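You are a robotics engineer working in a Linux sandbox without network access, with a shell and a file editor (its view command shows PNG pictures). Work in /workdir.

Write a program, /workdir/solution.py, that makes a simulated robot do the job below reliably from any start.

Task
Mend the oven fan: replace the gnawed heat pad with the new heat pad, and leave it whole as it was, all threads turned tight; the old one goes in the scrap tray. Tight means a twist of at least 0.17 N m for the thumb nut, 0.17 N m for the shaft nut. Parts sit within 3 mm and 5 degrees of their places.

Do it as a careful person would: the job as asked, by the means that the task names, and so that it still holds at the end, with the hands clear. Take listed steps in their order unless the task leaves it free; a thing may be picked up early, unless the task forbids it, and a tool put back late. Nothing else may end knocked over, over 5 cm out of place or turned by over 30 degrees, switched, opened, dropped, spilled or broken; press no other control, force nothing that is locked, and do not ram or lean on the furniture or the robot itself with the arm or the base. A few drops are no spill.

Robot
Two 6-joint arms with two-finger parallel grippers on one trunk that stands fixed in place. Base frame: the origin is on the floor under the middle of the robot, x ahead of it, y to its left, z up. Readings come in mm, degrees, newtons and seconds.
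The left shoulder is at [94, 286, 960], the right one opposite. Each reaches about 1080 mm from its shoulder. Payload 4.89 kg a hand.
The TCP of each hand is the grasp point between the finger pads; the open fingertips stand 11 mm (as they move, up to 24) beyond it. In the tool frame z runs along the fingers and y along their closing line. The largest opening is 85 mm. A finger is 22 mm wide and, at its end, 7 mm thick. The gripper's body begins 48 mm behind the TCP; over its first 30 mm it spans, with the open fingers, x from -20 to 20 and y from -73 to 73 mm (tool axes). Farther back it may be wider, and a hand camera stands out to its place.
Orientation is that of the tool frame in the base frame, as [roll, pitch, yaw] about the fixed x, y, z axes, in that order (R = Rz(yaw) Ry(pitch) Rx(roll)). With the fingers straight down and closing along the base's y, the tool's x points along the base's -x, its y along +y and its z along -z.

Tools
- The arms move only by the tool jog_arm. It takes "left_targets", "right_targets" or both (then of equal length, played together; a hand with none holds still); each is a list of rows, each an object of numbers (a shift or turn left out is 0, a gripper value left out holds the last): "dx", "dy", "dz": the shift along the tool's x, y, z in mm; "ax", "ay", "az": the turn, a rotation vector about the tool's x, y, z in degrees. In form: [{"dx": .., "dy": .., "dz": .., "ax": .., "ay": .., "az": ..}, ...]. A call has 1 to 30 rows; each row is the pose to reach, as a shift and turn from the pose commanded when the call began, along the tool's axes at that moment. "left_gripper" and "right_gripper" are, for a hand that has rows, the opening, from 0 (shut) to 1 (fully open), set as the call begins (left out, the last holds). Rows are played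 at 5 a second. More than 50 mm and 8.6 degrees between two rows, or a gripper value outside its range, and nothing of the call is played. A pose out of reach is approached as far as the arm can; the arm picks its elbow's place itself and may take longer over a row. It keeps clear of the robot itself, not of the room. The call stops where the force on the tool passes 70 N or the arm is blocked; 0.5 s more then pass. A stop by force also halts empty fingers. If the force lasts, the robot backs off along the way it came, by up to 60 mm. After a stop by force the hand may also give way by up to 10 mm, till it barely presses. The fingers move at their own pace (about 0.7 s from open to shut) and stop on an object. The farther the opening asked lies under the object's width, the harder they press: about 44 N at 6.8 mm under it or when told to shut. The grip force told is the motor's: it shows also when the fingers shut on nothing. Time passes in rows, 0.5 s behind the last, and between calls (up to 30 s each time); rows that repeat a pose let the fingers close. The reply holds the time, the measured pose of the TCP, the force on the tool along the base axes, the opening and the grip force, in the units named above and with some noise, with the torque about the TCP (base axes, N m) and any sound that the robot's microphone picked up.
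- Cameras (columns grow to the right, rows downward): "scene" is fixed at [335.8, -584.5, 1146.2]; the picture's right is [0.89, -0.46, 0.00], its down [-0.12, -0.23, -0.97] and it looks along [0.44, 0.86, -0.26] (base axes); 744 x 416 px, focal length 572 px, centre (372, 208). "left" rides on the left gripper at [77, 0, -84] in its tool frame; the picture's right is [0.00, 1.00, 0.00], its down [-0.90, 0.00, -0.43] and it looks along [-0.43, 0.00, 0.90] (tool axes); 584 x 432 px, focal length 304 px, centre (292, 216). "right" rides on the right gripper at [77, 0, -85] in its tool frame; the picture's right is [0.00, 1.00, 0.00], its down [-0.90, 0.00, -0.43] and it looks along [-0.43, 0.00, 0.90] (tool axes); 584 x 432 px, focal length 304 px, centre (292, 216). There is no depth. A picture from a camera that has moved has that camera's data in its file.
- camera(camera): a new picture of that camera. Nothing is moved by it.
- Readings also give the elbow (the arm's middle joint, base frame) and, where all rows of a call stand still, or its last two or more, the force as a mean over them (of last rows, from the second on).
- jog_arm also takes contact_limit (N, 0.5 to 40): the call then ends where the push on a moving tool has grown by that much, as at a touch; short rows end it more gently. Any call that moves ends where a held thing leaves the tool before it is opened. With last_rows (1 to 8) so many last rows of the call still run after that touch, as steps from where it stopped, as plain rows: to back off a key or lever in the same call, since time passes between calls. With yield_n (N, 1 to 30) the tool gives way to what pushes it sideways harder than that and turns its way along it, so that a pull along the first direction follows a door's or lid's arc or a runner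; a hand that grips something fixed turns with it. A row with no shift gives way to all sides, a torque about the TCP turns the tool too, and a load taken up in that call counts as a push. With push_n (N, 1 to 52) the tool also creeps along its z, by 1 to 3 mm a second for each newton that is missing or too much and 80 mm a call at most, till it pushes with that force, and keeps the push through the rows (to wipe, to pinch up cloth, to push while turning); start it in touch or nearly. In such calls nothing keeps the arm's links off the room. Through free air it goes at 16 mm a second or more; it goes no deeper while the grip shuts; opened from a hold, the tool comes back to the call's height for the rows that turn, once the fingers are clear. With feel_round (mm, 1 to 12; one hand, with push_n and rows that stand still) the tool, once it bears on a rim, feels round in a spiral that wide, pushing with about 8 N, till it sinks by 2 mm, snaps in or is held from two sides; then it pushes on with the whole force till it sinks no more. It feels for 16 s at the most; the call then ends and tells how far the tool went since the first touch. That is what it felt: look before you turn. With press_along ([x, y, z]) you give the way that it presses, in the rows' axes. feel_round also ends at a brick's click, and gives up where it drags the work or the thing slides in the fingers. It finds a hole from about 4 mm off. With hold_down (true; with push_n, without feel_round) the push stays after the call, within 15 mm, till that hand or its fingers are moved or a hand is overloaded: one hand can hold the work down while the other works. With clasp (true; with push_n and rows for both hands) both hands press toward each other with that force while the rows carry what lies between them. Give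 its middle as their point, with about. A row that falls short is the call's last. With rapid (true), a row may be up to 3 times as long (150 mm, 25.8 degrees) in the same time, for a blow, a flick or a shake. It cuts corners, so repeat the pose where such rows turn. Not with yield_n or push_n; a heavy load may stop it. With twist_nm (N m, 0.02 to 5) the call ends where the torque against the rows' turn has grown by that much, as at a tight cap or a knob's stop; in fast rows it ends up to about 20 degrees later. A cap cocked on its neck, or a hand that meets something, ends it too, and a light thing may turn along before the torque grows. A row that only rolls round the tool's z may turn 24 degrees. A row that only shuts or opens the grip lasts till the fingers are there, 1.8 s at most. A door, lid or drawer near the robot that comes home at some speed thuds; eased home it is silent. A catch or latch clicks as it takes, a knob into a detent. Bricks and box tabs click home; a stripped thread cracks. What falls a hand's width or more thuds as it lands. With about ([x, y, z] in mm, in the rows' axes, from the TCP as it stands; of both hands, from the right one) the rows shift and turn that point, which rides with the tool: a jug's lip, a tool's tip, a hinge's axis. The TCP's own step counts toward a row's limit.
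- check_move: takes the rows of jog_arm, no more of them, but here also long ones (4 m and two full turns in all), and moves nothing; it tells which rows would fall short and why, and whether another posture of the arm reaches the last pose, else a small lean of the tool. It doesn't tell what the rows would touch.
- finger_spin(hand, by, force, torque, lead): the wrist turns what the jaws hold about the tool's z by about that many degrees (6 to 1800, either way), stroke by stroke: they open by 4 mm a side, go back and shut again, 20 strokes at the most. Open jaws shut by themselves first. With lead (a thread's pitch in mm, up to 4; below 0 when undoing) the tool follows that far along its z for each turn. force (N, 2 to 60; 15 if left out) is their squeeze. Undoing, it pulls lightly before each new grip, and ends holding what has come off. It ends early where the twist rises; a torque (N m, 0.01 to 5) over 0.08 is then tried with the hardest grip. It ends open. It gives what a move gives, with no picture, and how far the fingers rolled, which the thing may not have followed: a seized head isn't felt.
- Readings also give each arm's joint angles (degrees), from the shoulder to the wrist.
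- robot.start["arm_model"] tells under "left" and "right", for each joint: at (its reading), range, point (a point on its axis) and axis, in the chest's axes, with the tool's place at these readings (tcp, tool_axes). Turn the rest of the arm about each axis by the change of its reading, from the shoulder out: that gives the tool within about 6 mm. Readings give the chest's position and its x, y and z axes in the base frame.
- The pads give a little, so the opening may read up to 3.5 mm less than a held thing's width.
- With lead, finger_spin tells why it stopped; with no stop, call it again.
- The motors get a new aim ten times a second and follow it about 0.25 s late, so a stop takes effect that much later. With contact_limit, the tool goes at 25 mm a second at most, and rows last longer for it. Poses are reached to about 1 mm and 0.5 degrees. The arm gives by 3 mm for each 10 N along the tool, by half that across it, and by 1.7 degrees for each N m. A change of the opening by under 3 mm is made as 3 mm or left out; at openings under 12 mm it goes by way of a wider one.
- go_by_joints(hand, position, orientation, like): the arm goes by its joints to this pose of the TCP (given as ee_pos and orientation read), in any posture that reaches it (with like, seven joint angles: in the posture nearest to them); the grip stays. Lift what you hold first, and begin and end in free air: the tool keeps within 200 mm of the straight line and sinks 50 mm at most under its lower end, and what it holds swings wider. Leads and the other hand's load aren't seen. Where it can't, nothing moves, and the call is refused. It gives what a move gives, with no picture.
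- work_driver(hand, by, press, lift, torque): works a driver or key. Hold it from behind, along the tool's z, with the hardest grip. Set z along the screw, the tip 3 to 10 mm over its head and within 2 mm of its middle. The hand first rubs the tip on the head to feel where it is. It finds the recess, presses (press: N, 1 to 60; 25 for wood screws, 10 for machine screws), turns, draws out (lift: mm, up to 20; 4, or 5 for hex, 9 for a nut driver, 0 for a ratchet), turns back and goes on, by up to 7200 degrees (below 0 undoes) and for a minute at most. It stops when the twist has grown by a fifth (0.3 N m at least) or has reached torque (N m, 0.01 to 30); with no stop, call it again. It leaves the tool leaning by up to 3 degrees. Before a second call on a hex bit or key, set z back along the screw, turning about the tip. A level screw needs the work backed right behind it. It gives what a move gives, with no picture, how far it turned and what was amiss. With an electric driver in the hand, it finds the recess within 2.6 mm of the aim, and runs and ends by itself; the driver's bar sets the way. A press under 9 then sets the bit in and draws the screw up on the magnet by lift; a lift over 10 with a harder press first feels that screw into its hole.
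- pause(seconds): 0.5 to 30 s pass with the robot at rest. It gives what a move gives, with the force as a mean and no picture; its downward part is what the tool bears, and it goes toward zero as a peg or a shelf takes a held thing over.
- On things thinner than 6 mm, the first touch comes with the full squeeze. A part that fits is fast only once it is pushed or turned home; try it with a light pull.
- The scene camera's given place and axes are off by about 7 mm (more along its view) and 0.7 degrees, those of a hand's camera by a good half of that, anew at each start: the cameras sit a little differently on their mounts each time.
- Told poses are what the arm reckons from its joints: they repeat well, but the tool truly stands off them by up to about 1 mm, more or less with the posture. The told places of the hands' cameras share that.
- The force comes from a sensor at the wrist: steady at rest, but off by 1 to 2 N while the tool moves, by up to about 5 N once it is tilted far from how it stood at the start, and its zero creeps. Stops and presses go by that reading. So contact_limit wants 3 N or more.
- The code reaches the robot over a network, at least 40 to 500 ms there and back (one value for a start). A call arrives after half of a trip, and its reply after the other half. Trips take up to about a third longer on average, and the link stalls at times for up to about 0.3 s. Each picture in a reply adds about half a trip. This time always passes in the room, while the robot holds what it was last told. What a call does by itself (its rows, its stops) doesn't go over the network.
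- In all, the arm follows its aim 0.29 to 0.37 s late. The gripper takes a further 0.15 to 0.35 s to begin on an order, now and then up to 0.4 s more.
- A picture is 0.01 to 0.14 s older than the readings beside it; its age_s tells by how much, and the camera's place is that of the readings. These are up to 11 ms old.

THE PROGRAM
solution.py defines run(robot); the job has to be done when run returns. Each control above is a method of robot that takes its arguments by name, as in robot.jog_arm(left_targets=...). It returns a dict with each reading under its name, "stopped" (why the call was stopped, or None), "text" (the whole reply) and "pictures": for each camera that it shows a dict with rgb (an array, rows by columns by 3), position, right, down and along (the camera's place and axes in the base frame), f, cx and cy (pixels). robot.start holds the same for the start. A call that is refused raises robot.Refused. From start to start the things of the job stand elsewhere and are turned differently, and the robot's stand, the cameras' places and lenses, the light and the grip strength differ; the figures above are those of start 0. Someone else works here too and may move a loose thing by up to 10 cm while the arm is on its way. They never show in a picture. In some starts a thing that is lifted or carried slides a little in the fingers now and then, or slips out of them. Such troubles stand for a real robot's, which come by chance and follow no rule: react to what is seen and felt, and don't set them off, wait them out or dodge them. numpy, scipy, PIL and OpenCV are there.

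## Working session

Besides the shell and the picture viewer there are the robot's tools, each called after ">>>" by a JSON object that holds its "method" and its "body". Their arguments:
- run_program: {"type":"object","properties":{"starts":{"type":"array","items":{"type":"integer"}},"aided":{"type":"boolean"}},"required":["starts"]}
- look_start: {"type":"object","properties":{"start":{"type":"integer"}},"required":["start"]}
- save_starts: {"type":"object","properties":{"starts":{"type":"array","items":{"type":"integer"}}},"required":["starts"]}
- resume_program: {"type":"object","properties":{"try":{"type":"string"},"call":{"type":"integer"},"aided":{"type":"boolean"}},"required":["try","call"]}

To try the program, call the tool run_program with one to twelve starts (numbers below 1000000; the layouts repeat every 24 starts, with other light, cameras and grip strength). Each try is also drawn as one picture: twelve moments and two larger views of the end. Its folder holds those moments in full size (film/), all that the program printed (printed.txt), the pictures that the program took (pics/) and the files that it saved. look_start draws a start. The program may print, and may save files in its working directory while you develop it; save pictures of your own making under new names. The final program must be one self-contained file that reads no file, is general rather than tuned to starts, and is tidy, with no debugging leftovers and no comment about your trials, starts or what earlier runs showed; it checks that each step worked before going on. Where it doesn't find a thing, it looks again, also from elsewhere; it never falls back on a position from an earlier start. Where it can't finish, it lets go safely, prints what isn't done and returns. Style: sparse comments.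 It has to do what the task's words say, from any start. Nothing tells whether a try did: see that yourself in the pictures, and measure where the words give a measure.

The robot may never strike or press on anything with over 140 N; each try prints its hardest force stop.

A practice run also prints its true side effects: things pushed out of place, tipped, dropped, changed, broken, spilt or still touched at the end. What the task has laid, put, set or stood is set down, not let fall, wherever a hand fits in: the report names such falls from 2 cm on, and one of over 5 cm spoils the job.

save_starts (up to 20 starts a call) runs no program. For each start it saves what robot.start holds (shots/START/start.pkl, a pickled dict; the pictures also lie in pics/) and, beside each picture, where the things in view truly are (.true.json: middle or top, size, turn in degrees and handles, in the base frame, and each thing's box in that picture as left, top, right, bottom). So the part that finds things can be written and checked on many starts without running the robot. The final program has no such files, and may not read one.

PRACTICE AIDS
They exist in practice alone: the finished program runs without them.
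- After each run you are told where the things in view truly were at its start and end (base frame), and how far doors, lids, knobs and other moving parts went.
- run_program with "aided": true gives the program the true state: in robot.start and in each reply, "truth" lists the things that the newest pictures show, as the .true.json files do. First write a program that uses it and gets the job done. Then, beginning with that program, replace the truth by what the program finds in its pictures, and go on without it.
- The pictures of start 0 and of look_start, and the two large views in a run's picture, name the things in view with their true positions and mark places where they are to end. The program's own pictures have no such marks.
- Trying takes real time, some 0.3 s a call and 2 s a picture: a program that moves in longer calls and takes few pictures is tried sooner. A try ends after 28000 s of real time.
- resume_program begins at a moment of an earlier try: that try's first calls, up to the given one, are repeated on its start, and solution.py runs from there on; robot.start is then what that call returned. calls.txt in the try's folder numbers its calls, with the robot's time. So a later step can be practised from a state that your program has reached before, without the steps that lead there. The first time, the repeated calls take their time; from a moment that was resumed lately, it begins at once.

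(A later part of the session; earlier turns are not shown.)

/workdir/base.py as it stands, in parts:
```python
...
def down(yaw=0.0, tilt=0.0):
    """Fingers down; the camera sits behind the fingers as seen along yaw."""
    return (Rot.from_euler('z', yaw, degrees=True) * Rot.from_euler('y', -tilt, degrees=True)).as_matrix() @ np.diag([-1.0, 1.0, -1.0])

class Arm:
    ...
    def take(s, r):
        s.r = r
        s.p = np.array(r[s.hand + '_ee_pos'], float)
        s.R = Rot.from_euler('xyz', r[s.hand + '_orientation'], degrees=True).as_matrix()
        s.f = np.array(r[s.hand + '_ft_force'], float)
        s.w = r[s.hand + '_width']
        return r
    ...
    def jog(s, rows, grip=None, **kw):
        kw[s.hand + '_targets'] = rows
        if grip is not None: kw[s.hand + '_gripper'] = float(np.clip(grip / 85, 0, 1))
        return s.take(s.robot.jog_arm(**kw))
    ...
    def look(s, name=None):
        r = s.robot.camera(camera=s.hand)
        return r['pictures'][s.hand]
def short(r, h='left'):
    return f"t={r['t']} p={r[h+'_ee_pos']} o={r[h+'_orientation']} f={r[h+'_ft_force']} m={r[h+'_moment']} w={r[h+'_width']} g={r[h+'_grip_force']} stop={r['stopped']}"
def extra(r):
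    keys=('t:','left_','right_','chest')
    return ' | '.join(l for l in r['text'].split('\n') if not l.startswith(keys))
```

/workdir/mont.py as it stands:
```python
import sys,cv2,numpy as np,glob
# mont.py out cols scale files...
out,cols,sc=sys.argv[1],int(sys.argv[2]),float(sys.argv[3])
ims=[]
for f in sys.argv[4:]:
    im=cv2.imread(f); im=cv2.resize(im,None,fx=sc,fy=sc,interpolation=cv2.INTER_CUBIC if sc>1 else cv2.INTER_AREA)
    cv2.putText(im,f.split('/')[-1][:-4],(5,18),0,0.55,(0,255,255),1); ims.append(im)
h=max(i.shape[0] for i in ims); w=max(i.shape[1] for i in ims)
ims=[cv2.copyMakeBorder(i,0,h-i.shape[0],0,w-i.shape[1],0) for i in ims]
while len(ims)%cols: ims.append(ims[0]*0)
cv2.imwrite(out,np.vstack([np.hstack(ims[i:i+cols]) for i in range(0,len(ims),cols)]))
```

```bash
cd /workdir; cut -c1-130 runs/004_start0/printed.txt | head -32; python3 mont.py m.png 3 1 $(ls runs/004_start0/pics/*left.png | tail -10 | head -9)
```

```text
go t=2.3 p=[760.2, 420.0, 949.8] o=[-180.0, -0.1, 179.9] f=[-0.3, 0.0, 0.3] m=[-0.02, -0.07, -0.01] w=85.3 g=0.1 stop=None left jo
go t=3.8 p=[760.4, 419.5, 789.5] o=[-180.0, 0.0, 180.0] f=[-0.6, -0.1, -0.1] m=[-0.01, -0.09, 0.01] w=85.3 g=0.1 stop=None left jo
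grip t=4.8 p=[759.5, 420.8, 775.5] o=[-180.0, 0.0, 180.0] f=[-0.1, -0.7, 0.1] m=[0.1, -0.02, 0.0] w=85.3 g=0.1 stop=None left join
grip t=6.3 p=[759.5, 420.9, 775.6] o=[-180.0, 0.0, 180.0] f=[-0.2, -0.4, 0.4] m=[0.07, -0.03, 0.0] w=85.3 g=0.0 stop=None left joi
touch t=10.0 p=[760.2, 420.4, 751.1] o=[-180.0, 0.0, 180.0] f=[-0.3, -0.3, 1.0] m=[0.04, -0.04, 0.02] w=85.3 g=0.1 stop=stopped in
pause t=11.0 p=[760.2, 420.4, 751.1] o=[-180.0, 0.0, 180.0] f=[-0.3, -0.2, 0.4] m=[0.02, -0.05, 0.01] w=85.3 g=0.0 stop=None 
grip t=13.5 p=[760.1, 420.3, 774.7] o=[-180.0, 0.0, 180.0] f=[-0.2, -0.3, -0.5] m=[0.05, -0.03, -0.03] w=70.4 g=0.0 stop=None left
grip t=15.1 p=[760.2, 420.3, 774.7] o=[-180.0, 0.0, 180.0] f=[-0.3, -0.4, -0.4] m=[0.07, -0.05, -0.02] w=70.4 g=0.0 stop=None left
touch t=18.1 p=[760.1, 420.3, 756.2] o=[-180.0, 0.0, 180.0] f=[0.0, -0.5, 0.5] m=[0.07, -0.02, 0.01] w=70.4 g=0.1 stop=stopped in 
pause t=19.2 p=[760.1, 420.3, 756.2] o=[-180.0, 0.0, 180.0] f=[-0.4, -0.4, 0.0] m=[0.05, -0.06, 0.01] w=70.4 g=0.0 stop=None 
grip t=21.7 p=[759.9, 420.2, 775.0] o=[-180.0, 0.1, 180.0] f=[-0.3, -0.5, -0.3] m=[0.07, -0.07, -0.03] w=54.4 g=0.0 stop=None left
grip t=23.4 p=[759.9, 420.2, 775.0] o=[-180.0, 0.1, 180.0] f=[-0.6, -0.5, -0.1] m=[0.07, -0.11, -0.03] w=54.4 g=0.0 stop=None left
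touch t=26.1 p=[760.4, 419.5, 760.4] o=[-180.0, 0.0, 180.0] f=[-0.1, -0.4, 0.8] m=[0.05, -0.01, -0.01] w=54.4 g=0.1 stop=stopped i
pause t=27.2 p=[760.4, 419.5, 760.4] o=[-180.0, 0.1, 180.0] f=[-0.3, -0.3, 0.1] m=[0.03, -0.04, 0.01] w=54.4 g=0.1 stop=None 
grip t=29.7 p=[760.6, 420.3, 774.8] o=[179.8, -0.4, 180.0] f=[-0.7, -0.5, -0.4] m=[0.07, -0.1, -0.01] w=35.4 g=0.0 stop=None left 
grip t=31.2 p=[760.6, 420.3, 774.8] o=[179.8, -0.4, 180.0] f=[-0.6, -0.5, -0.3] m=[0.08, -0.09, -0.01] w=35.4 g=0.1 stop=None left
touch t=33.6 p=[760.7, 420.2, 763.3] o=[179.8, -0.3, -180.0] f=[-0.3, -0.4, 0.7] m=[0.02, -0.05, 0.02] w=35.4 g=0.3 stop=stopped i
pause t=34.7 p=[760.8, 420.2, 763.3] o=[179.8, -0.4, -180.0] f=[-0.3, -0.4, 0.1] m=[0.04, -0.03, 0.01] w=35.4 g=0.0 stop=None 
grip t=37.3 p=[760.0, 420.3, 775.4] o=[180.0, -0.1, -180.0] f=[-0.3, -0.3, -0.5] m=[0.01, -0.05, -0.02] w=25.2 g=0.1 stop=None lef
grip t=38.8 p=[760.0, 420.3, 775.4] o=[180.0, -0.1, -180.0] f=[-0.2, -0.3, -0.5] m=[0.02, -0.04, -0.01] w=25.2 g=0.2 stop=None lef
touch t=41.1 p=[760.0, 420.4, 763.9] o=[180.0, -0.1, -180.0] f=[-0.3, -0.3, 0.8] m=[0.02, -0.05, 0.0] w=25.2 g=0.1 stop=stopped in
pause t=42.2 p=[760.0, 420.4, 763.9] o=[180.0, -0.1, -180.0] f=[-0.4, -0.5, 0.0] m=[0.06, -0.06, 0.02] w=25.2 g=0.1 stop=None 
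grip t=44.7 p=[760.8, 420.1, 775.0] o=[180.0, -0.1, -180.0] f=[-0.5, -0.2, -0.6] m=[0.01, -0.07, 0.0] w=12.2 g=0.2 stop=None left 
grip t=46.2 p=[760.8, 420.1, 775.0] o=[180.0, -0.1, -180.0] f=[-0.5, -0.3, -0.3] m=[0.02, -0.08, -0.01] w=12.2 g=0.1 stop=None lef
touch t=48.4 p=[760.6, 419.9, 764.6] o=[-179.8, 0.3, -180.0] f=[-0.4, -0.3, 0.5] m=[0.03, -0.06, 0.02] w=12.2 g=0.1 stop=stopped i
pause t=49.5 p=[760.7, 419.9, 764.6] o=[-179.8, 0.3, -180.0] f=[-0.4, -0.2, 0.1] m=[0.02, -0.08, 0.03] w=12.2 g=0.0 stop=None 
grip t=52.0 p=[760.1, 419.5, 775.4] o=[180.0, -0.1, 179.9] f=[-0.3, 0.1, -0.4] m=[-0.03, -0.03, -0.01] w=0.0 g=31.8 stop=None left
grip t=53.5 p=[760.1, 419.4, 775.4] o=[180.0, -0.1, 179.9] f=[-0.2, 0.0, -0.3] m=[-0.01, -0.02, -0.01] w=0.0 g=31.0 stop=None left
touch t=56.0 p=[759.8, 419.4, 764.0] o=[180.0, -0.1, 179.9] f=[-0.4, -0.6, 0.7] m=[0.08, -0.04, 0.0] w=0.0 g=31.4 stop=stopped in 
pause t=57.0 p=[759.9, 419.4, 764.0] o=[180.0, -0.1, 179.9] f=[-0.4, -0.3, 0.2] m=[0.04, -0.05, 0.01] w=0.0 g=30.8 stop=None 
go t=59.7 p=[758.5, 419.1, 950.7] o=[180.0, 0.1, -179.6] f=[-0.4, -0.1, -0.7] m=[-0.01, -0.06, -0.01] w=44.5 g=0.0 stop=None left 
go t=62.3 p=[818.1, 247.5, 949.6] o=[179.9, 0.0, 179.9] f=[-0.5, 0.1, -0.2] m=[-0.04, -0.08, -0.01] w=44.5 g=0.0 stop=None left jo
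```

View /workdir/m.png

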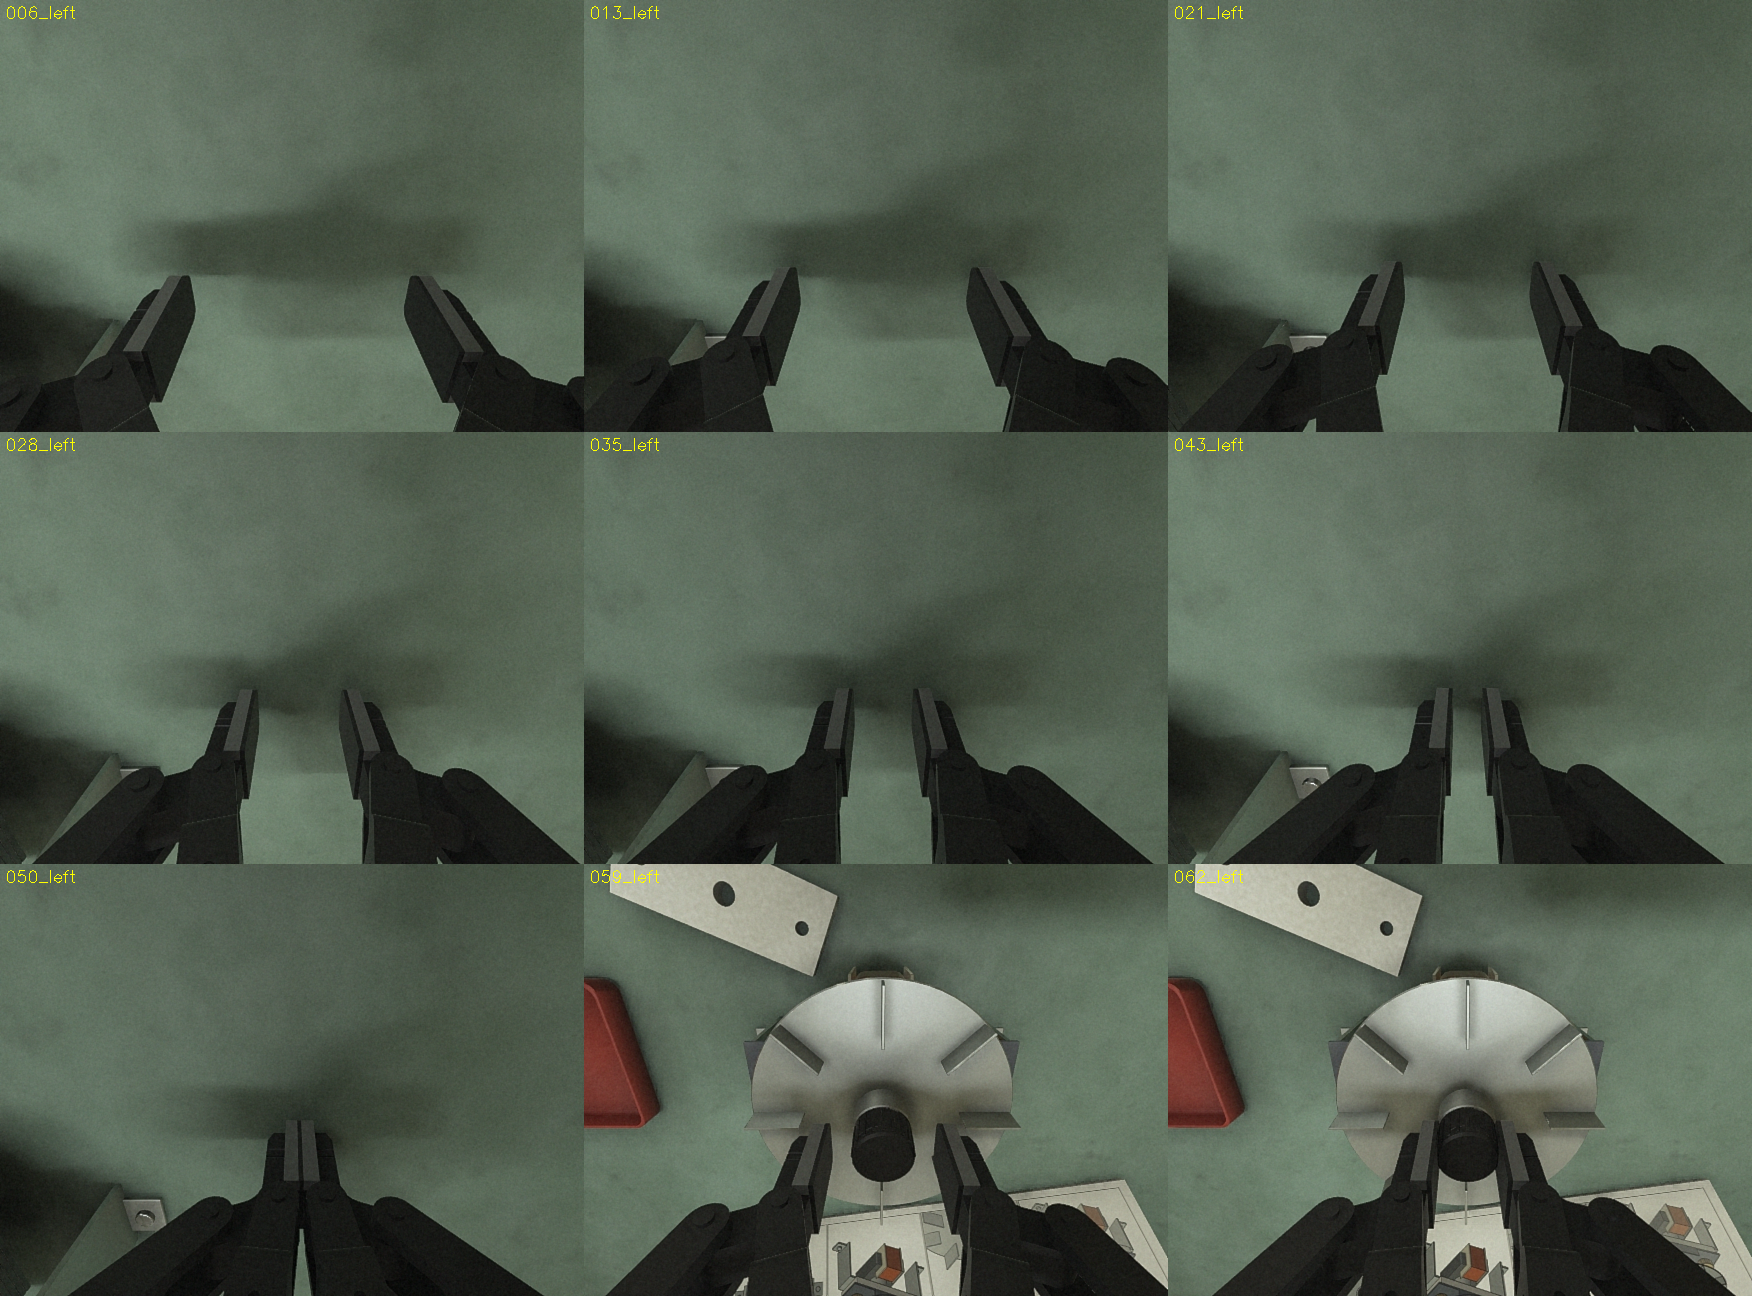

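```bash
cd /workdir; tail -5 runs/004_start0/calls.txt; cat base.py > solution.py; cat >> solution.py <<'E'
def tr(robot):
    r=robot.camera(camera='left')
    for t in r['truth']:
        if t['name'] in ('shaft nut','fan impeller'): print('    ',t)
def run(robot):
    L = Arm(robot, 'left')
    def P(tag,r): print(tag, short(r), extra(r))
    for i in range(8):
        r=L.take(robot.finger_spin(hand='left',by=-360,force=30,torque=0.4,lead=-1.0))
        P('spin',r)
        tr(robot)
        if L.w<30: break
    print(list(r))
    for d in [(0,0,20),(0,0,20),(0.5,0,0),(0.5,0,0),(0,0.5,0),(0,0.3,0),(0,-0.8,0),(-1,0,0),(0,0,-5),(0,0,-5),(0,0,10),(0,0,0),(20,0,0),(0,20,0),(-20,-20,0)]:
        d=np.array(d)*[-1,1,-1]
        P(str(d),L.jog([dict(dx=float(d[0]),dy=float(d[1]),dz=float(d[2]))]))
    tr(robot)
E
```

```text
49 68.7 s jog_arm
50 68.8 s camera
51 109.7 s finger_spin
52 109.7 s camera
53 109.8 s camera
```

>>> {"method": "resume_program", "body": {"try": "004_start0", "call": 51, "aided": true}}

```text
start 0: the program ran to its end; ended at 333 s after 28 calls; force stops 0; side effects: fan cap is still touched; picture: runs/005_start0/film.png
truly, at the start (base frame, mm): new heat pad middle [715.0, 146.0, 746.0], turned 67.0 degrees; clamp plate middle [818.0, 247.0, 831.0], turned -90.0 degrees; fan impeller middle [818.0, 247.0, 859.0], turned -90.0 degrees; thumb nut middle [818.0, 299.0, 833.0], turned -90.0 degrees; thumb nut middle [818.0, 195.0, 833.0], turned -90.0 degrees; shaft nut middle [818.0, 247.0, 877.0], turned -90.0 degrees; gnawed heat pad middle [818.0, 247.0, 816.0], turned -90.0 degrees; scrap tray top [827.0, -40.0, 744.0], turned -90.0 degrees
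truly, at the end (base frame, mm): new heat pad middle [715.0, 146.0, 746.0], turned 67.0 degrees; clamp plate middle [818.0, 247.0, 831.0], turned -90.0 degrees; fan impeller middle [818.0, 247.0, 859.0], turned -90.0 degrees; thumb nut middle [818.0, 195.0, 833.0], turned -90.0 degrees; shaft nut middle [817.0, 246.0, 929.0], turned 35.0 degrees; gnawed heat pad middle [818.0, 247.0, 816.0], turned -90.0 degrees; scrap tray top [827.0, -40.0, 744.0], turned -90.0 degrees; oven fan leaflet middle [1096.0, 306.0, 873.0], turned -80.0 degrees; scrap tray middle [827.0, -40.0, 752.0], turned -90.0 degrees
bout the tool's z of: [320.0, -20.0]
[-0.   0.5 -0. ] t=323.1 p=[815.5, 245.1, 948.7] o=[-178.5, 0.3, -30.0] f=[-0.3, -0.3, -0.9] m=[0.03, -0.05, -0.01] w=24.5 g=44.0 stop=None left joints allow a turn about the tool's z of: [320.0, -20.0]
[-0.   0.3 -0. ] t=324.1 p=[815.5, 245.1, 948.6] o=[-178.5, 0.3, -30.0] f=[-0.3, -0.6, -1.1] m=[0.07, -0.06, -0.01] w=24.5 g=44.3 stop=None left joints allow a turn about the tool's z of: [320.0, -20.0]
[-0.  -0.8 -0. ] t=325.0 p=[815.9, 245.7, 949.5] o=[-178.5, 0.3, -30.0] f=[-0.6, -0.5, -1.0] m=[0.05, -0.09, -0.01] w=24.5 g=43.5 stop=None left joints allow a turn about the tool's z of: [320.0, -20.0]
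[1 0 0] t=325.9 p=[816.9, 245.3, 949.1] o=[-178.5, 0.3, -30.0] f=[-0.7, -0.7, -0.8] m=[0.1, -0.1, -0.02] w=24.5 g=43.5 stop=None left joints allow a turn about the tool's z of: [320.0, -20.0]
[0 0 5] t=326.8 p=[816.9, 245.2, 944.2] o=[-178.5, 0.3, -30.0] f=[-0.5, -0.6, -0.7] m=[0.08, -0.07, 0.0] w=24.5 g=44.0 stop=None left joints allow a turn about the tool's z of: [320.0, -20.0]
[0 0 5] t=327.8 p=[816.8, 245.3, 939.0] o=[-178.5, 0.3, -30.0] f=[-0.5, -0.6, -0.3] m=[0.08, -0.06, 0.0] w=24.5 g=43.7 stop=None left joints allow a turn about the tool's z of: [320.0, -20.0]
[  0   0 -10] t=328.7 p=[817.1, 245.2, 948.9] o=[-178.5, 0.3, -30.0] f=[-0.7, -0.6, -0.8] m=[0.09, -0.11, -0.01] w=24.5 g=43.6 stop=None left joints allow a turn about the tool's z of: [320.0, -20.0]
[0 0 0] t=329.6 p=[817.1, 245.2, 948.8] o=[-178.5, 0.3, -30.0] f=[-0.7, -0.8, -0.9] m=[0.12, -0.11, -0.02] w=24.5 g=43.4 stop=None left joints allow a turn about the tool's z of: [320.0, -20.0]
[-20   0   0] t=330.5 p=[800.0, 255.2, 949.7] o=[-178.5, 0.2, -30.1] f=[-0.2, -0.5, -0.5] m=[0.07, -0.04, -0.02] w=24.5 g=44.7 stop=None left joints allow a turn about the tool's z of: [320.0, -20.0]
[ 0 20  0] t=331.5 p=[790.2, 237.7, 948.5] o=[-178.5, 0.3, -30.0] f=[0.0, -0.6, -0.7] m=[0.07, -0.01, 0.0] w=24.5 g=43.5 stop=None left joints allow a turn about the tool's z of: [330.0, -20.0]
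[ 20 -20   0] t=332.4 p=[816.9, 245.1, 949.2] o=[-178.5, 0.3, -30.0] f=[-0.4, -0.4, -0.5] m=[0.03, -0.08, -0.02] w=24.5 g=43.4 stop=None left joints allow a turn about the tool's z of: [320.0, -20.0]
     {'name': 'fan impeller', 'centre': [818.0, 247.0, 859.0], 'size': [128.0, 128.0, 18.0], 'yaw': -90.0, 'tilt': 0, 'foot_top_z': [850.0, 868.0]}
     {'name': 'shaft nut', 'centre': [817.0, 246.0, 929.0], 'size': [25.0, 25.0, 19.0], 'yaw': 35.0, 'tilt': 3, 'foot_top_z': [918.0, 939.0]}
```

```bash
cd /workdir; sed 's/left joints allow.*z of//' runs/005_start0/printed.txt | grep -v impeller | cut -c1-330; python3 mont.py m.png 3 1 $(ls runs/005_start0/pics/*left.png | tail -3)
```

```text
spin t=149.5 p=[817.5, 246.7, 898.5] o=[179.8, 0.2, -179.7] f=[-0.3, -0.5, 0.1] m=[0.06, -0.04, -0.03] w=36.4 g=0.0 stop=None fingers rolled: -360.0 | strokes: 4
     {'name': 'shaft nut', 'centre': [818.0, 247.0, 879.0], 'size': [25.0, 25.0, 19.0], 'yaw': -116.0, 'tilt': 0, 'foot_top_z': [870.0, 889.0]}
spin t=188.8 p=[818.1, 246.5, 899.6] o=[179.4, 0.6, -179.8] f=[-0.8, -0.4, -0.5] m=[0.05, -0.12, -0.02] w=37.1 g=0.0 stop=None fingers rolled: -360.0 | strokes: 4
     {'name': 'shaft nut', 'centre': [818.0, 247.0, 880.0], 'size': [25.0, 25.0, 19.0], 'yaw': -116.0, 'tilt': 0, 'foot_top_z': [871.0, 890.0]}
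spin t=228.4 p=[818.2, 246.3, 900.9] o=[179.0, 0.7, -179.8] f=[-0.8, -0.5, -0.3] m=[0.06, -0.13, -0.01] w=37.1 g=0.0 stop=None fingers rolled: -360.0 | strokes: 4
     {'name': 'shaft nut', 'centre': [818.0, 247.0, 881.0], 'size': [25.0, 25.0, 19.0], 'yaw': -115.0, 'tilt': 0, 'foot_top_z': [872.0, 891.0]}
spin t=267.9 p=[817.9, 246.3, 901.9] o=[178.3, 0.7, -179.6] f=[-0.3, -1.3, -0.7] m=[0.18, -0.06, 0.01] w=36.4 g=0.1 stop=None fingers rolled: -360.0 | strokes: 4
     {'name': 'shaft nut', 'centre': [818.0, 247.0, 882.0], 'size': [25.0, 25.0, 19.0], 'yaw': -115.0, 'tilt': 0, 'foot_top_z': [873.0, 892.0]}
spin t=309.3 p=[818.2, 246.2, 903.5] o=[178.5, 0.6, -179.8] f=[-0.5, -0.3, -0.1] m=[0.04, -0.09, -0.02] w=37.1 g=0.0 stop=None fingers rolled: -360.0 | strokes: 4
     {'name': 'shaft nut', 'centre': [818.0, 247.0, 883.0], 'size': [25.0, 25.0, 19.0], 'yaw': -115.0, 'tilt': 0, 'foot_top_z': [874.0, 893.0]}
spin t=318.4 p=[817.4, 246.2, 908.7] o=[-178.5, 0.3, -30.0] f=[-0.3, -0.4, -1.0] m=[0.06, -0.04, -0.03] w=24.5 g=43.5 stop=it has come off its thread and is still held fingers rolled: -150.0 | strokes: 2 | stopped: it has come off its thread and is still held
     {'name': 'shaft nut', 'centre': [818.0, 247.0, 888.0], 'size': [25.0, 25.0, 19.0], 'yaw': 34.0, 'tilt': 3, 'foot_top_z': [878.0, 899.0]}
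['stopped', 'text', 't', 'left_ee_pos', 'left_orientation', 'left_ft_force', 'left_moment', 'left_width', 'left_grip_force', 'left_joint angles', 'left_elbow', 'right_ee_pos', 'right_orientation', 'right_ft_force', 'right_moment', 'right_width', 'right_grip_force', 'right_joint angles', 'right_elbow', 'chest position', 'chest ax
[  0   0 -20] t=319.4 p=[816.8, 245.5, 928.7] o=[-178.5, 0.3, -30.0] f=[-0.4, -0.8, -0.7] m=[0.1, -0.08, -0.02] w=24.5 g=43.9 stop=None : [320.0, -20.0]
[  0   0 -20] t=320.4 p=[816.7, 245.6, 948.7] o=[-178.5, 0.3, -30.0] f=[-0.1, -0.7, -0.8] m=[0.09, -0.02, 0.0] w=24.5 g=44.2 stop=None : [320.0, -20.0]
[-0.5  0.  -0. ] t=321.3 p=[816.8, 245.5, 948.8] o=[-178.5, 0.3, -30.0] f=[-0.1, -0.8, -0.9] m=[0.11, -0.03, 0.0] w=24.5 g=43.9 stop=None : [320.0, -20.0]
[-0.5  0.  -0. ] t=322.2 p=[816.8, 245.5, 948.8] o=[-178.5, 0.3, -30.0] f=[-0.1, -0.7, -0.8] m=[0.11, -0.03, 0.0] w=24.5 g=44.1 stop=None : [320.0, -20.0]
[-0.   0.5 -0. ] t=323.1 p=[815.5, 245.1, 948.7] o=[-178.5, 0.3, -30.0] f=[-0.3, -0.3, -0.9] m=[0.03, -0.05, -0.01] w=24.5 g=44.0 stop=None : [320.0, -20.0]
[-0.   0.3 -0. ] t=324.1 p=[815.5, 245.1, 948.6] o=[-178.5, 0.3, -30.0] f=[-0.3, -0.6, -1.1] m=[0.07, -0.06, -0.01] w=24.5 g=44.3 stop=None : [320.0, -20.0]
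[-0.  -0.8 -0. ] t=325.0 p=[815.9, 245.7, 949.5] o=[-178.5, 0.3, -30.0] f=[-0.6, -0.5, -1.0] m=[0.05, -0.09, -0.01] w=24.5 g=43.5 stop=None : [320.0, -20.0]
[1 0 0] t=325.9 p=[816.9, 245.3, 949.1] o=[-178.5, 0.3, -30.0] f=[-0.7, -0.7, -0.8] m=[0.1, -0.1, -0.02] w=24.5 g=43.5 stop=None : [320.0, -20.0]
[0 0 5] t=326.8 p=[816.9, 245.2, 944.2] o=[-178.5, 0.3, -30.0] f=[-0.5, -0.6, -0.7] m=[0.08, -0.07, 0.0] w=24.5 g=44.0 stop=None : [320.0, -20.0]
[0 0 5] t=327.8 p=[816.8, 245.3, 939.0] o=[-178.5, 0.3, -30.0] f=[-0.5, -0.6, -0.3] m=[0.08, -0.06, 0.0] w=24.5 g=43.7 stop=None : [320.0, -20.0]
[  0   0 -10] t=328.7 p=[817.1, 245.2, 948.9] o=[-178.5, 0.3, -30.0] f=[-0.7, -0.6, -0.8] m=[0.09, -0.11, -0.01] w=24.5 g=43.6 stop=None : [320.0, -20.0]
[0 0 0] t=329.6 p=[817.1, 245.2, 948.8] o=[-178.5, 0.3, -30.0] f=[-0.7, -0.8, -0.9] m=[0.12, -0.11, -0.02] w=24.5 g=43.4 stop=None : [320.0, -20.0]
[-20   0   0] t=330.5 p=[800.0, 255.2, 949.7] o=[-178.5, 0.2, -30.1] f=[-0.2, -0.5, -0.5] m=[0.07, -0.04, -0.02] w=24.5 g=44.7 stop=None : [320.0, -20.0]
[ 0 20  0] t=331.5 p=[790.2, 237.7, 948.5] o=[-178.5, 0.3, -30.0] f=[0.0, -0.6, -0.7] m=[0.07, -0.01, 0.0] w=24.5 g=43.5 stop=None : [330.0, -20.0]
[ 20 -20   0] t=332.4 p=[816.9, 245.1, 949.2] o=[-178.5, 0.3, -30.0] f=[-0.4, -0.4, -0.5] m=[0.03, -0.08, -0.02] w=24.5 g=43.4 stop=None : [320.0, -20.0]
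     {'name': 'shaft nut', 'centre': [817.0, 246.0, 929.0], 'size': [25.0, 25.0, 19.0], 'yaw': 35.0, 'tilt': 3, 'foot_top_z': [918.0, 939.0]}
```

View /workdir/m.png

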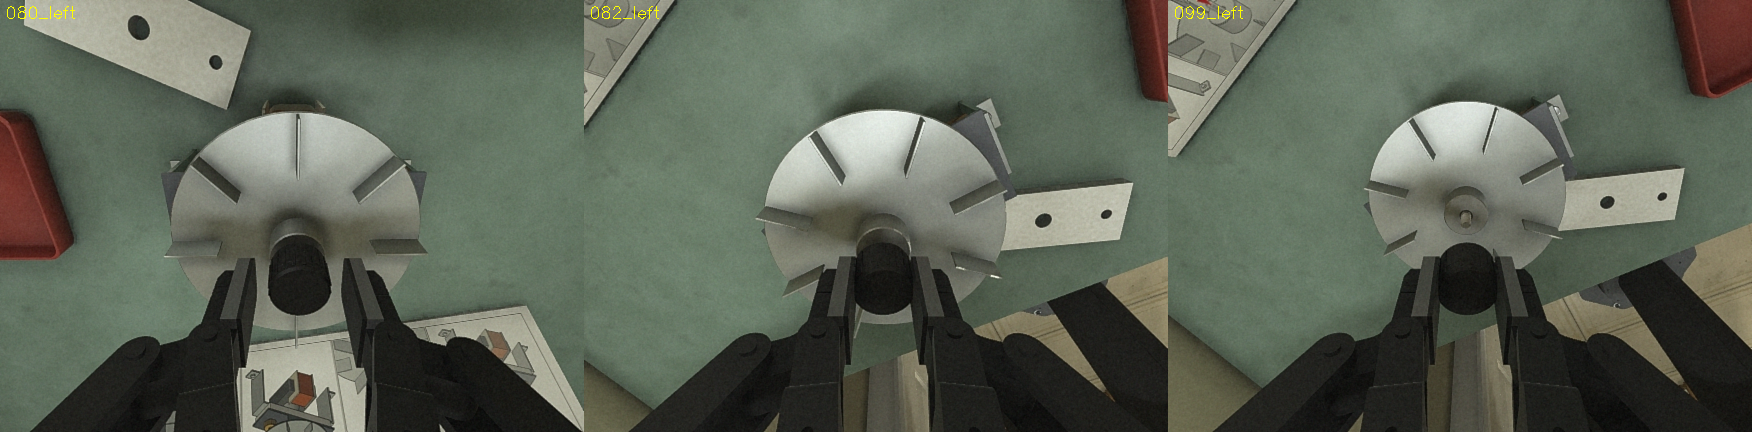

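```bash
cd /workdir; cat base.py > solution.py; cat >> solution.py <<'E'
def run(robot):
    L = Arm(robot, 'left')
    cp, cR = L.p.copy(), down(0)
    def go(p,R=None,step=40,rep=0,**kw):
        nonlocal cp,cR
        R=cR if R is None else R
        L.p,L.R=cp,cR
        rows=L.rows(p,R,step)
        r=L.jog(rows+[rows[-1]]*rep,**kw)
        cp,cR=np.array(p,float),R
        print(np.round(p,1),len(rows),rep,'err',np.round(L.p-cp,1),np.round(Rot.from_matrix(L.R@cR.T).as_rotvec(degrees=True),2),r['t'],r['stopped'])
    rng=np.random.default_rng(0)
    data=[]
    for i,yaw in enumerate([0,45,90,135,0,-45,-90,-135,0,0]):
        R=down(yaw)
        p=np.array([770,220,960])+rng.uniform(-30,30,3)+np.array([np.cos(np.radians(yaw)),np.sin(np.radians(yaw)),0])*20
        go(p,R)
        go(p,R,rep=3)
        go(p-[0,0,2],R)
        go(p-[0,0,7],R)
        go(p-[0,0,27],R,step=4)
        go(p-[0,0,28.5],R)
        pic=L.look()
        data.append((pic,L.p,L.R,L.r['left_joint angles']))
    pickle.dump(data,open('cal.pkl','wb'))
E
```

```text
(no output)
```

>>> {"method": "run_program", "body": {"starts": [0]}}

```text
start 0: the program ran to its end; ended at 85 s after 70 calls; force stops 0; side effects: none; picture: runs/006_start0/film.png
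truly, at the start (base frame, mm): new heat pad middle [715.0, 146.0, 746.0], turned 67.0 degrees; clamp plate middle [818.0, 247.0, 831.0], turned -90.0 degrees; fan impeller middle [818.0, 247.0, 859.0], turned -90.0 degrees; thumb nut middle [818.0, 299.0, 833.0], turned -90.0 degrees; thumb nut middle [818.0, 195.0, 833.0], turned -90.0 degrees; shaft nut middle [818.0, 247.0, 877.0], turned -90.0 degrees; gnawed heat pad middle [818.0, 247.0, 816.0], turned -90.0 degrees; scrap tray top [827.0, -40.0, 744.0], turned -90.0 degrees
truly, at the end (base frame, mm): new heat pad middle [715.0, 146.0, 746.0], turned 67.0 degrees; clamp plate middle [818.0, 247.0, 831.0], turned -90.0 degrees; fan impeller middle [818.0, 247.0, 859.0], turned -90.0 degrees; thumb nut middle [818.0, 195.0, 833.0], turned -90.0 degrees; shaft nut middle [818.0, 247.0, 877.0], turned -90.0 degrees; gnawed heat pad middle [818.0, 247.0, 816.0], turned -90.0 degrees; scrap tray top [827.0, -40.0, 744.0], turned -90.0 degrees; oven fan leaflet middle [1096.0, 306.0, 873.0], turned -80.0 degrees; scrap tray middle [827.0, -40.0, 752.0], turned -90.0 degrees
  -0.1] 38.7 None
[811.4 192.  971.8] 1 0 err [-0.   0.5  0.4] [-0.   0.  -0.1] 39.6 None
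[811.4 192.  966.8] 1 0 err [-0.1  0.2  0. ] [ 0.   0.1 -0.1] 40.5 None
[811.4 192.  946.8] 5 0 err [ 0.1  0.5 -0.2] [-0.   0.  -0.1] 42.2 None
[811.4 192.  945.3] 1 0 err [-0.   0.4  0.1] [-0.   0.  -0.1] 43.1 None
[764.7 227.6 962.5] 6 0 err [-0.6 -0.  -0.6] [-0.28 -0.14 -0.2 ] 45.2 None
[764.7 227.6 962.5] 1 3 err [-0.4 -0.1 -0.5] [-0.28 -0.14 -0.2 ] 46.7 None
[764.7 227.6 960.5] 1 0 err [-0.4 -0.2  0.5] [-0.28 -0.14 -0.2 ] 47.6 None
[764.7 227.6 955.5] 1 0 err [-0.4 -0.1  0.5] [-0.28 -0.14 -0.2 ] 48.5 None
[764.7 227.6 935.5] 5 0 err [-0.2 -0.  -0.1] [-0.28 -0.14 -0.2 ] 50.2 None
[764.7 227.6 934. ] 1 0 err [-0.1 -0.2  0.4] [-0.28 -0.14 -0.2 ] 51.2 None
[758.  195.4 931.7] 6 0 err [-0.3  0.  -0.2] [-0.2  0.1 -0.2] 53.2 None
[758.  195.4 931.7] 1 3 err [-0.2  0.1 -0.4] [-0.2  0.1 -0.1] 54.7 None
[758.  195.4 929.7] 1 0 err [-0.2  0.1 -0.1] [-0.2  0.1 -0.1] 55.6 None
[758.  195.4 924.7] 1 0 err [-0.2  0.  -0.3] [-0.2  0.1 -0.1] 56.6 None
[758.  195.4 904.7] 5 0 err [ 0.1  0.1 -0.4] [-0.2  0.1 -0.1] 58.3 None
[758.  195.4 903.2] 1 0 err [ 0.  -0.4  0.1] [-0.2  0.1 -0.1] 59.2 None
[733.3 216.1 968.8] 6 0 err [-0.4 -0.1  0.2] [-0.35 -0.07  0.3 ] 61.2 None
[733.3 216.1 968.8] 1 3 err [-0.3 -0.1  0.1] [-0.28  0.   -0.2 ] 62.8 None
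[733.3 216.1 966.8] 1 0 err [-0.2  0.  -0. ] [-0.28  0.   -0.2 ] 63.7 None
[733.3 216.1 961.8] 1 0 err [-0.2 -0.4 -0.2] [-0.28  0.   -0.2 ] 64.6 None
[733.3 216.1 941.8] 5 0 err [-0.4 -0.2 -0.1] [-0.28  0.   -0.2 ] 66.3 None
[733.3 216.1 940.3] 1 0 err [-0.4  0.  -0.3] [-0.28  0.   -0.2 ] 67.2 None
[796.9 213.  989.8] 17 0 err [ 0.1  0.3 -0.2] [ 0.  -0.1  0.3] 71.5 None
[796.9 213.  989.8] 1 3 err [-0.1  0.2 -0.1] [ 0.  -0.1  0.1] 73.0 None
[796.9 213.  987.8] 1 0 err [-0.   0.3 -0.4] [ 0.  -0.1  0.1] 73.9 None
[796.9 213.  982.8] 1 0 err [-0.   0.3 -0.2] [ 0.  -0.1  0.1] 74.8 None
[796.9 213.  962.8] 5 0 err [0.1 0.3 0.1] [ 0.  -0.1  0.1] 76.5 None
[796.9 213.  961.3] 1 0 err [ 0.1  0.2 -0.2] [ 0.  -0.1  0.1] 77.5 None
[818.9 231.1 969. ] 1 0 err [-0.3 -0.1 -0.3] [ 0.  -0.1  0.1] 78.5 None
[818.9 231.1 969. ] 1 3 err [-0.3 -0.  -0.4] [ 0.  -0.1  0.1] 80.0 None
[818.9 231.1 967. ] 1 0 err [-0.2 -0.1 -0. ] [ 0.  -0.1  0.1] 80.9 None
[818.9 231.1 962. ] 1 0 err [-0.2 -0.2 -0.4] [ 0.  -0.1  0.1] 81.8 None
[818.9 231.1 942. ] 5 0 err [ 0.  -0.1 -0.5] [ 0.  -0.1  0.1] 83.5 None
[818.9 231.1 940.5] 1 0 err [-0.4 -0.2  0.2] [ 0.  -0.1  0.1] 84.5 None
```

```bash
cd /workdir; ls runs/006_start0; cat runs/006_start0/printed.txt
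```

```text
cal.pkl
calls.txt
film
film.png
pics
printed.txt
solution.py
[798.2 206.2 932.5] 10 0 err [-0.4 -0.4 -0.5] [ 0.1  0.1 -0. ] 2.8 None
[798.2 206.2 932.5] 1 3 err [-0.4  0.  -0.1] [-0.  0. -0.] 4.3 None
[798.2 206.2 930.5] 1 0 err [-0.4 -0.2  0.1] [-0.  0. -0.] 5.2 None
[798.2 206.2 925.5] 1 0 err [-0.3 -0.2 -0.3] [-0.  0. -0.] 6.1 None
[798.2 206.2 905.5] 5 0 err [-0.1 -0.2 -0.1] [-0.  0. -0.] 7.8 None
[798.2 206.2 904. ] 1 0 err [-0.2 -0.1  0.3] [-0.  0. -0.] 8.8 None
[755.1 252.9 984.8] 6 0 err [-0.2  0.3 -0.4] [-0.   -0.14 -0.2 ] 10.8 None
[755.1 252.9 984.8] 1 3 err [-0.1  0.3 -0.4] [ 0.07 -0.07 -0.3 ] 12.3 None
[755.1 252.9 982.8] 1 0 err [-0.   0.4 -0.5] [ 0.07 -0.07 -0.3 ] 13.3 None
[755.1 252.9 977.8] 1 0 err [-0.   0.5 -0.4] [ 0.07 -0.07 -0.3 ] 14.2 None
[755.1 252.9 957.8] 5 0 err [-0.   0.4 -0.4] [ 0.07 -0.07 -0.3 ] 15.9 None
[755.1 252.9 956.3] 1 0 err [0.2 0.5 0.1] [ 0.07 -0.07 -0.3 ] 16.8 None
[776.4 253.8 962.6] 6 0 err [-0.4  0.4  0.2] [0.1 0.1 0. ] 18.9 None
[776.4 253.8 962.6] 1 3 err [-0.5  0.3  0.3] [0.1 0.1 0. ] 20.4 None
[776.4 253.8 960.6] 1 0 err [-0.4  0.3  0.3] [0.1 0.1 0. ] 21.3 None
[776.4 253.8 955.6] 1 0 err [-0.2  0.2 -0. ] [0.1 0.1 0. ] 22.2 None
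[776.4 253.8 935.6] 5 0 err [-0.4  0.2  0.3] [0.1 0.1 0. ] 24.0 None
[776.4 253.8 934.1] 1 0 err [-0.9  0.1 -0.1] [0.1 0.1 0. ] 24.9 None
[782.  253.1 930.2] 6 0 err [0.  0.2 0.2] [-0.07  0.21 -0.1 ] 26.9 None
[782.  253.1 930.2] 1 3 err [0.  0.3 0.2] [-0.07  0.21 -0.3 ] 28.4 None
[782.  253.1 928.2] 1 0 err [ 0.3  0.3 -0.5] [-0.07  0.21 -0.3 ] 29.4 None
[782.  253.1 923.2] 1 0 err [ 0.1  0.1 -0.3] [-0.07  0.21 -0.3 ] 30.3 None
[782.  253.1 903.2] 5 0 err [ 0.2  0.  -0.3] [-0.07  0.21 -0.3 ] 32.0 None
[782.  253.1 901.7] 1 0 err [ 0.3 -0.1 -0.3] [-0.07  0.21 -0.3 ] 32.9 None
[811.4 192.  973.8] 17 0 err [0.1 0.6 0.2] [-0.   0.  -0.2] 37.1 None
[811.4 192.  973.8] 1 3 err [0.2 0.4 0.3] [-0.   0.  -0.1] 38.7 None
[811.4 192.  971.8] 1 0 err [-0.   0.5  0.4] [-0.   0.  -0.1] 39.6 None
[811.4 192.  966.8] 1 0 err [-0.1  0.2  0. ] [ 0.   0.1 -0.1] 40.5 None
[811.4 192.  946.8] 5 0 err [ 0.1  0.5 -0.2] [-0.   0.  -0.1] 42.2 None
[811.4 192.  945.3] 1 0 err [-0.   0.4  0.1] [-0.   0.  -0.1] 43.1 None
[764.7 227.6 962.5] 6 0 err [-0.6 -0.  -0.6] [-0.28 -0.14 -0.2 ] 45.2 None
[764.7 227.6 962.5] 1 3 err [-0.4 -0.1 -0.5] [-0.28 -0.14 -0.2 ] 46.7 None
[764.7 227.6 960.5] 1 0 err [-0.4 -0.2  0.5] [-0.28 -0.14 -0.2 ] 47.6 None
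[764.7 227.6 955.5] 1 0 err [-0.4 -0.1  0.5] [-0.28 -0.14 -0.2 ] 48.5 None
[764.7 227.6 935.5] 5 0 err [-0.2 -0.  -0.1] [-0.28 -0.14 -0.2 ] 50.2 None
[764.7 227.6 934. ] 1 0 err [-0.1 -0.2  0.4] [-0.28 -0.14 -0.2 ] 51.2 None
[758.  195.4 931.7] 6 0 err [-0.3  0.  -0.2] [-0.2  0.1 -0.2] 53.2 None
[758.  195.4 931.7] 1 3 err [-0.2  0.1 -0.4] [-0.2  0.1 -0.1] 54.7 None
[758.  195.4 929.7] 1 0 err [-0.2  0.1 -0.1] [-0.2  0.1 -0.1] 55.6 None
[758.  195.4 924.7] 1 0 err [-0.2  0.  -0.3] [-0.2  0.1 -0.1] 56.6 None
[758.  195.4 904.7] 5 0 err [ 0.1  0.1 -0.4] [-0.2  0.1 -0.1] 58.3 None
[758.  195.4 903.2] 1 0 err [ 0.  -0.4  0.1] [-0.2  0.1 -0.1] 59.2 None
[733.3 216.1 968.8] 6 0 err [-0.4 -0.1  0.2] [-0.35 -0.07  0.3 ] 61.2 None
[733.3 216.1 968.8] 1 3 err [-0.3 -0.1  0.1] [-0.28  0.   -0.2 ] 62.8 None
[733.3 216.1 966.8] 1 0 err [-0.2  0.  -0. ] [-0.28  0.   -0.2 ] 63.7 None
[733.3 216.1 961.8] 1 0 err [-0.2 -0.4 -0.2] [-0.28  0.   -0.2 ] 64.6 None
[733.3 216.1 941.8] 5 0 err [-0.4 -0.2 -0.1] [-0.28  0.   -0.2 ] 66.3 None
[733.3 216.1 940.3] 1 0 err [-0.4  0.  -0.3] [-0.28  0.   -0.2 ] 67.2 None
[796.9 213.  989.8] 17 0 err [ 0.1  0.3 -0.2] [ 0.  -0.1  0.3] 71.5 None
[796.9 213.  989.8] 1 3 err [-0.1  0.2 -0.1] [ 0.  -0.1  0.1] 73.0 None
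[796.9 213.  987.8] 1 0 err [-0.   0.3 -0.4] [ 0.  -0.1  0.1] 73.9 None
[796.9 213.  982.8] 1 0 err [-0.   0.3 -0.2] [ 0.  -0.1  0.1] 74.8 None
[796.9 213.  962.8] 5 0 err [0.1 0.3 0.1] [ 0.  -0.1  0.1] 76.5 None
[796.9 213.  961.3] 1 0 err [ 0.1  0.2 -0.2] [ 0.  -0.1  0.1] 77.5 None
[818.9 231.1 969. ] 1 0 err [-0.3 -0.1 -0.3] [ 0.  -0.1  0.1] 78.5 None
[818.9 231.1 969. ] 1 3 err [-0.3 -0.  -0.4] [ 0.  -0.1  0.1] 80.0 None
[818.9 231.1 967. ] 1 0 err [-0.2 -0.1 -0. ] [ 0.  -0.1  0.1] 80.9 None
[818.9 231.1 962. ] 1 0 err [-0.2 -0.2 -0.4] [ 0.  -0.1  0.1] 81.8 None
[818.9 231.1 942. ] 5 0 err [ 0.  -0.1 -0.5] [ 0.  -0.1  0.1] 83.5 None
[818.9 231.1 940.5] 1 0 err [-0.4 -0.2  0.2] [ 0.  -0.1  0.1] 84.5 None
```

```bash
cd /workdir; cat > base.py <<'E'
import numpy as np, cv2, pickle
from scipy.spatial.transform import Rotation as Rot

def rot(axis, deg):
    return Rot.from_euler(axis, deg, degrees=True).as_matrix()
def down(yaw=0.0, tilt=0.0):
    return rot('z', yaw) @ rot('y', -tilt) @ np.diag([-1.0, 1.0, -1.0])
def tip(w):
    return np.sqrt(57.15**2 - (37.2 - (85 - w) / 2)**2) - 32.6

class Arm:
    def __init__(s, robot, hand):
        s.robot, s.hand = robot, hand
        s.take(robot.start); s.sync(); s.shots=[]
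    def sync(s):
        s.cp, s.cR = s.p.copy(), s.R.copy()
    def take(s, r):
        s.r = r
        s.p = np.array(r[s.hand + '_ee_pos'], float)
        s.R = Rot.from_euler('xyz', r[s.hand + '_orientation'], degrees=True).as_matrix()
        s.f = np.array(r[s.hand + '_ft_force'], float)
        s.w = r[s.hand + '_width']
        return r
    def rows(s, p, R, step=40, turn=8):
        d = s.cR.T @ (np.array(p, float) - s.cp)
        a = Rot.from_matrix(s.cR.T @ R).as_rotvec(degrees=True)
        n = int(max(1, np.ceil(np.linalg.norm(d) / step), np.ceil(np.linalg.norm(a) / turn)))
        return [dict(zip(('dx', 'dy', 'dz', 'ax', 'ay', 'az'), map(float, np.r_[d, a] * k / n))) for k in range(1, n + 1)]
    def jog(s, rows, grip=None, **kw):
        kw[s.hand + '_targets'] = rows
        if grip is not None: kw[s.hand + '_gripper'] = float(np.clip(grip / 85, 0, 1))
        r = s.take(s.robot.jog_arm(**kw))
        if r['stopped'] or 'push_n' in kw or 'yield_n' in kw: s.sync()
        else:
            l = rows[-1]
            s.cp = s.cp + s.cR @ [l.get(k, 0) for k in ('dx', 'dy', 'dz')]
            s.cR = s.cR @ Rot.from_rotvec([l.get(k, 0) for k in ('ax', 'ay', 'az')], degrees=True).as_matrix()
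            if s.f[0]**2+s.f[1]**2+s.f[2]**2 < 9:
                s.cp += 0.3 * (s.p - s.cp)
                s.cR = Rot.from_rotvec(0.3 * Rot.from_matrix(s.R @ s.cR.T).as_rotvec()).as_matrix() @ s.cR
        return r
    def go(s, p, R=None, grip=None, step=40, **kw):
        R = s.cR if R is None else R
        while True:
            rows = s.rows(p, R, step)
            r = s.jog(rows[:30], grip, **kw)
            if len(rows) <= 30 or r['stopped']: return r
    def grip(s, w):
        return s.jog([{}], grip=w)
    def spin(s, **kw):
        r = s.take(s.robot.finger_spin(hand=s.hand, **kw)); s.sync(); return r
    def look(s, tag=''):
        r = s.robot.camera(camera=s.hand)
        s.truth = r.get('truth')
        pic = r['pictures'][s.hand]
        s.shots.append(dict(tag=tag, pic=pic, p=s.p, R=s.R, w=s.w, truth=s.truth))
        return pic
    def P(s, tag):
        print(tag, short(s.r, s.hand), extra(s.r))
    def T(s, *names):
        s.look()
        for t in s.truth or []:
            if t['name'] in names: print('     ', t['name'], t.get('centre'), t['yaw'], t.get('tilt'), t.get('foot_top_z'))
    def save(s):
        pickle.dump(s.shots, open('shots.pkl', 'wb'))
def short(r, h='left'):
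    return f"t={r['t']} p={r[h+'_ee_pos']} o={r[h+'_orientation']} f={r[h+'_ft_force']} m={r[h+'_moment']} w={r[h+'_width']} g={r[h+'_grip_force']}"
def extra(r):
    keys=('t:','left_','right_','chest','left joints','right joints')
    return ' | '.join(l[:140] for l in r['text'].split('\n') if not l.startswith(keys))
E
cat base.py > solution.py; cat >> solution.py <<'E'
def run(robot):
    L = Arm(robot, 'left')
    def put(xy,z,yaw,w):
        L.go((L.cp[0],L.cp[1],960),down(yaw))
        L.go((*xy,960),down(yaw)); L.look('held')
        L.go((*xy,z+12),down(yaw)); L.look('held low')
        L.go((*xy,z-8),step=2,contact_limit=3); L.P('put')
        L.grip(w); L.go((*xy,800)); L.look('put'); L.go((*xy,860)); L.look('put'); L.go((*xy,960))
    L.go((818,247,960),down(70)); L.go((818,247,960),down(0))
    put((690,330),768,0,45); L.T('shaft nut')
    L.go((818,247,940),down(0)); L.look('hub')
    L.go((818,247,880),step=5,contact_limit=4); L.P('at hub'); L.look('hub')
    L.grip(10); L.P('grip hub'); L.look('hub')
    L.go((818,247,915),step=3,contact_limit=15); L.P('lift hub'); L.T('fan impeller')
    put((800,470),770,0,45); L.T('fan impeller')
    for p,R in [((818,247,1000),down(0)),((818,247,930),down(0)),((818,247,930),down(90)),((818,247,930),down(0)),((818,247,930),down(-90)),((818,247,930),down(0)),((760,247,930),down(0))]:
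        L.go(p,R); L.look('plate')
    L.grip(85)
    for p,R in [((720,247,900),down(0)),((730,247,860),down(0,30)),((730,247,850),down(0,45)),((720,247,930),down(0))]:
        L.go(p,R); L.look('plate')
    L.go((818,299,930),down(90),grip=40)
    L.go((818,299,853),step=5,contact_limit=4); L.P('at nut'); L.T('thumb nut')
    L.grip(15); L.P('grip'); L.T('thumb nut')
    L.save()
E
tail -4 runs/005_start0/calls.txt
```

```text
76 330.5 s jog_arm
77 331.5 s jog_arm
78 332.4 s jog_arm
79 332.5 s camera
```

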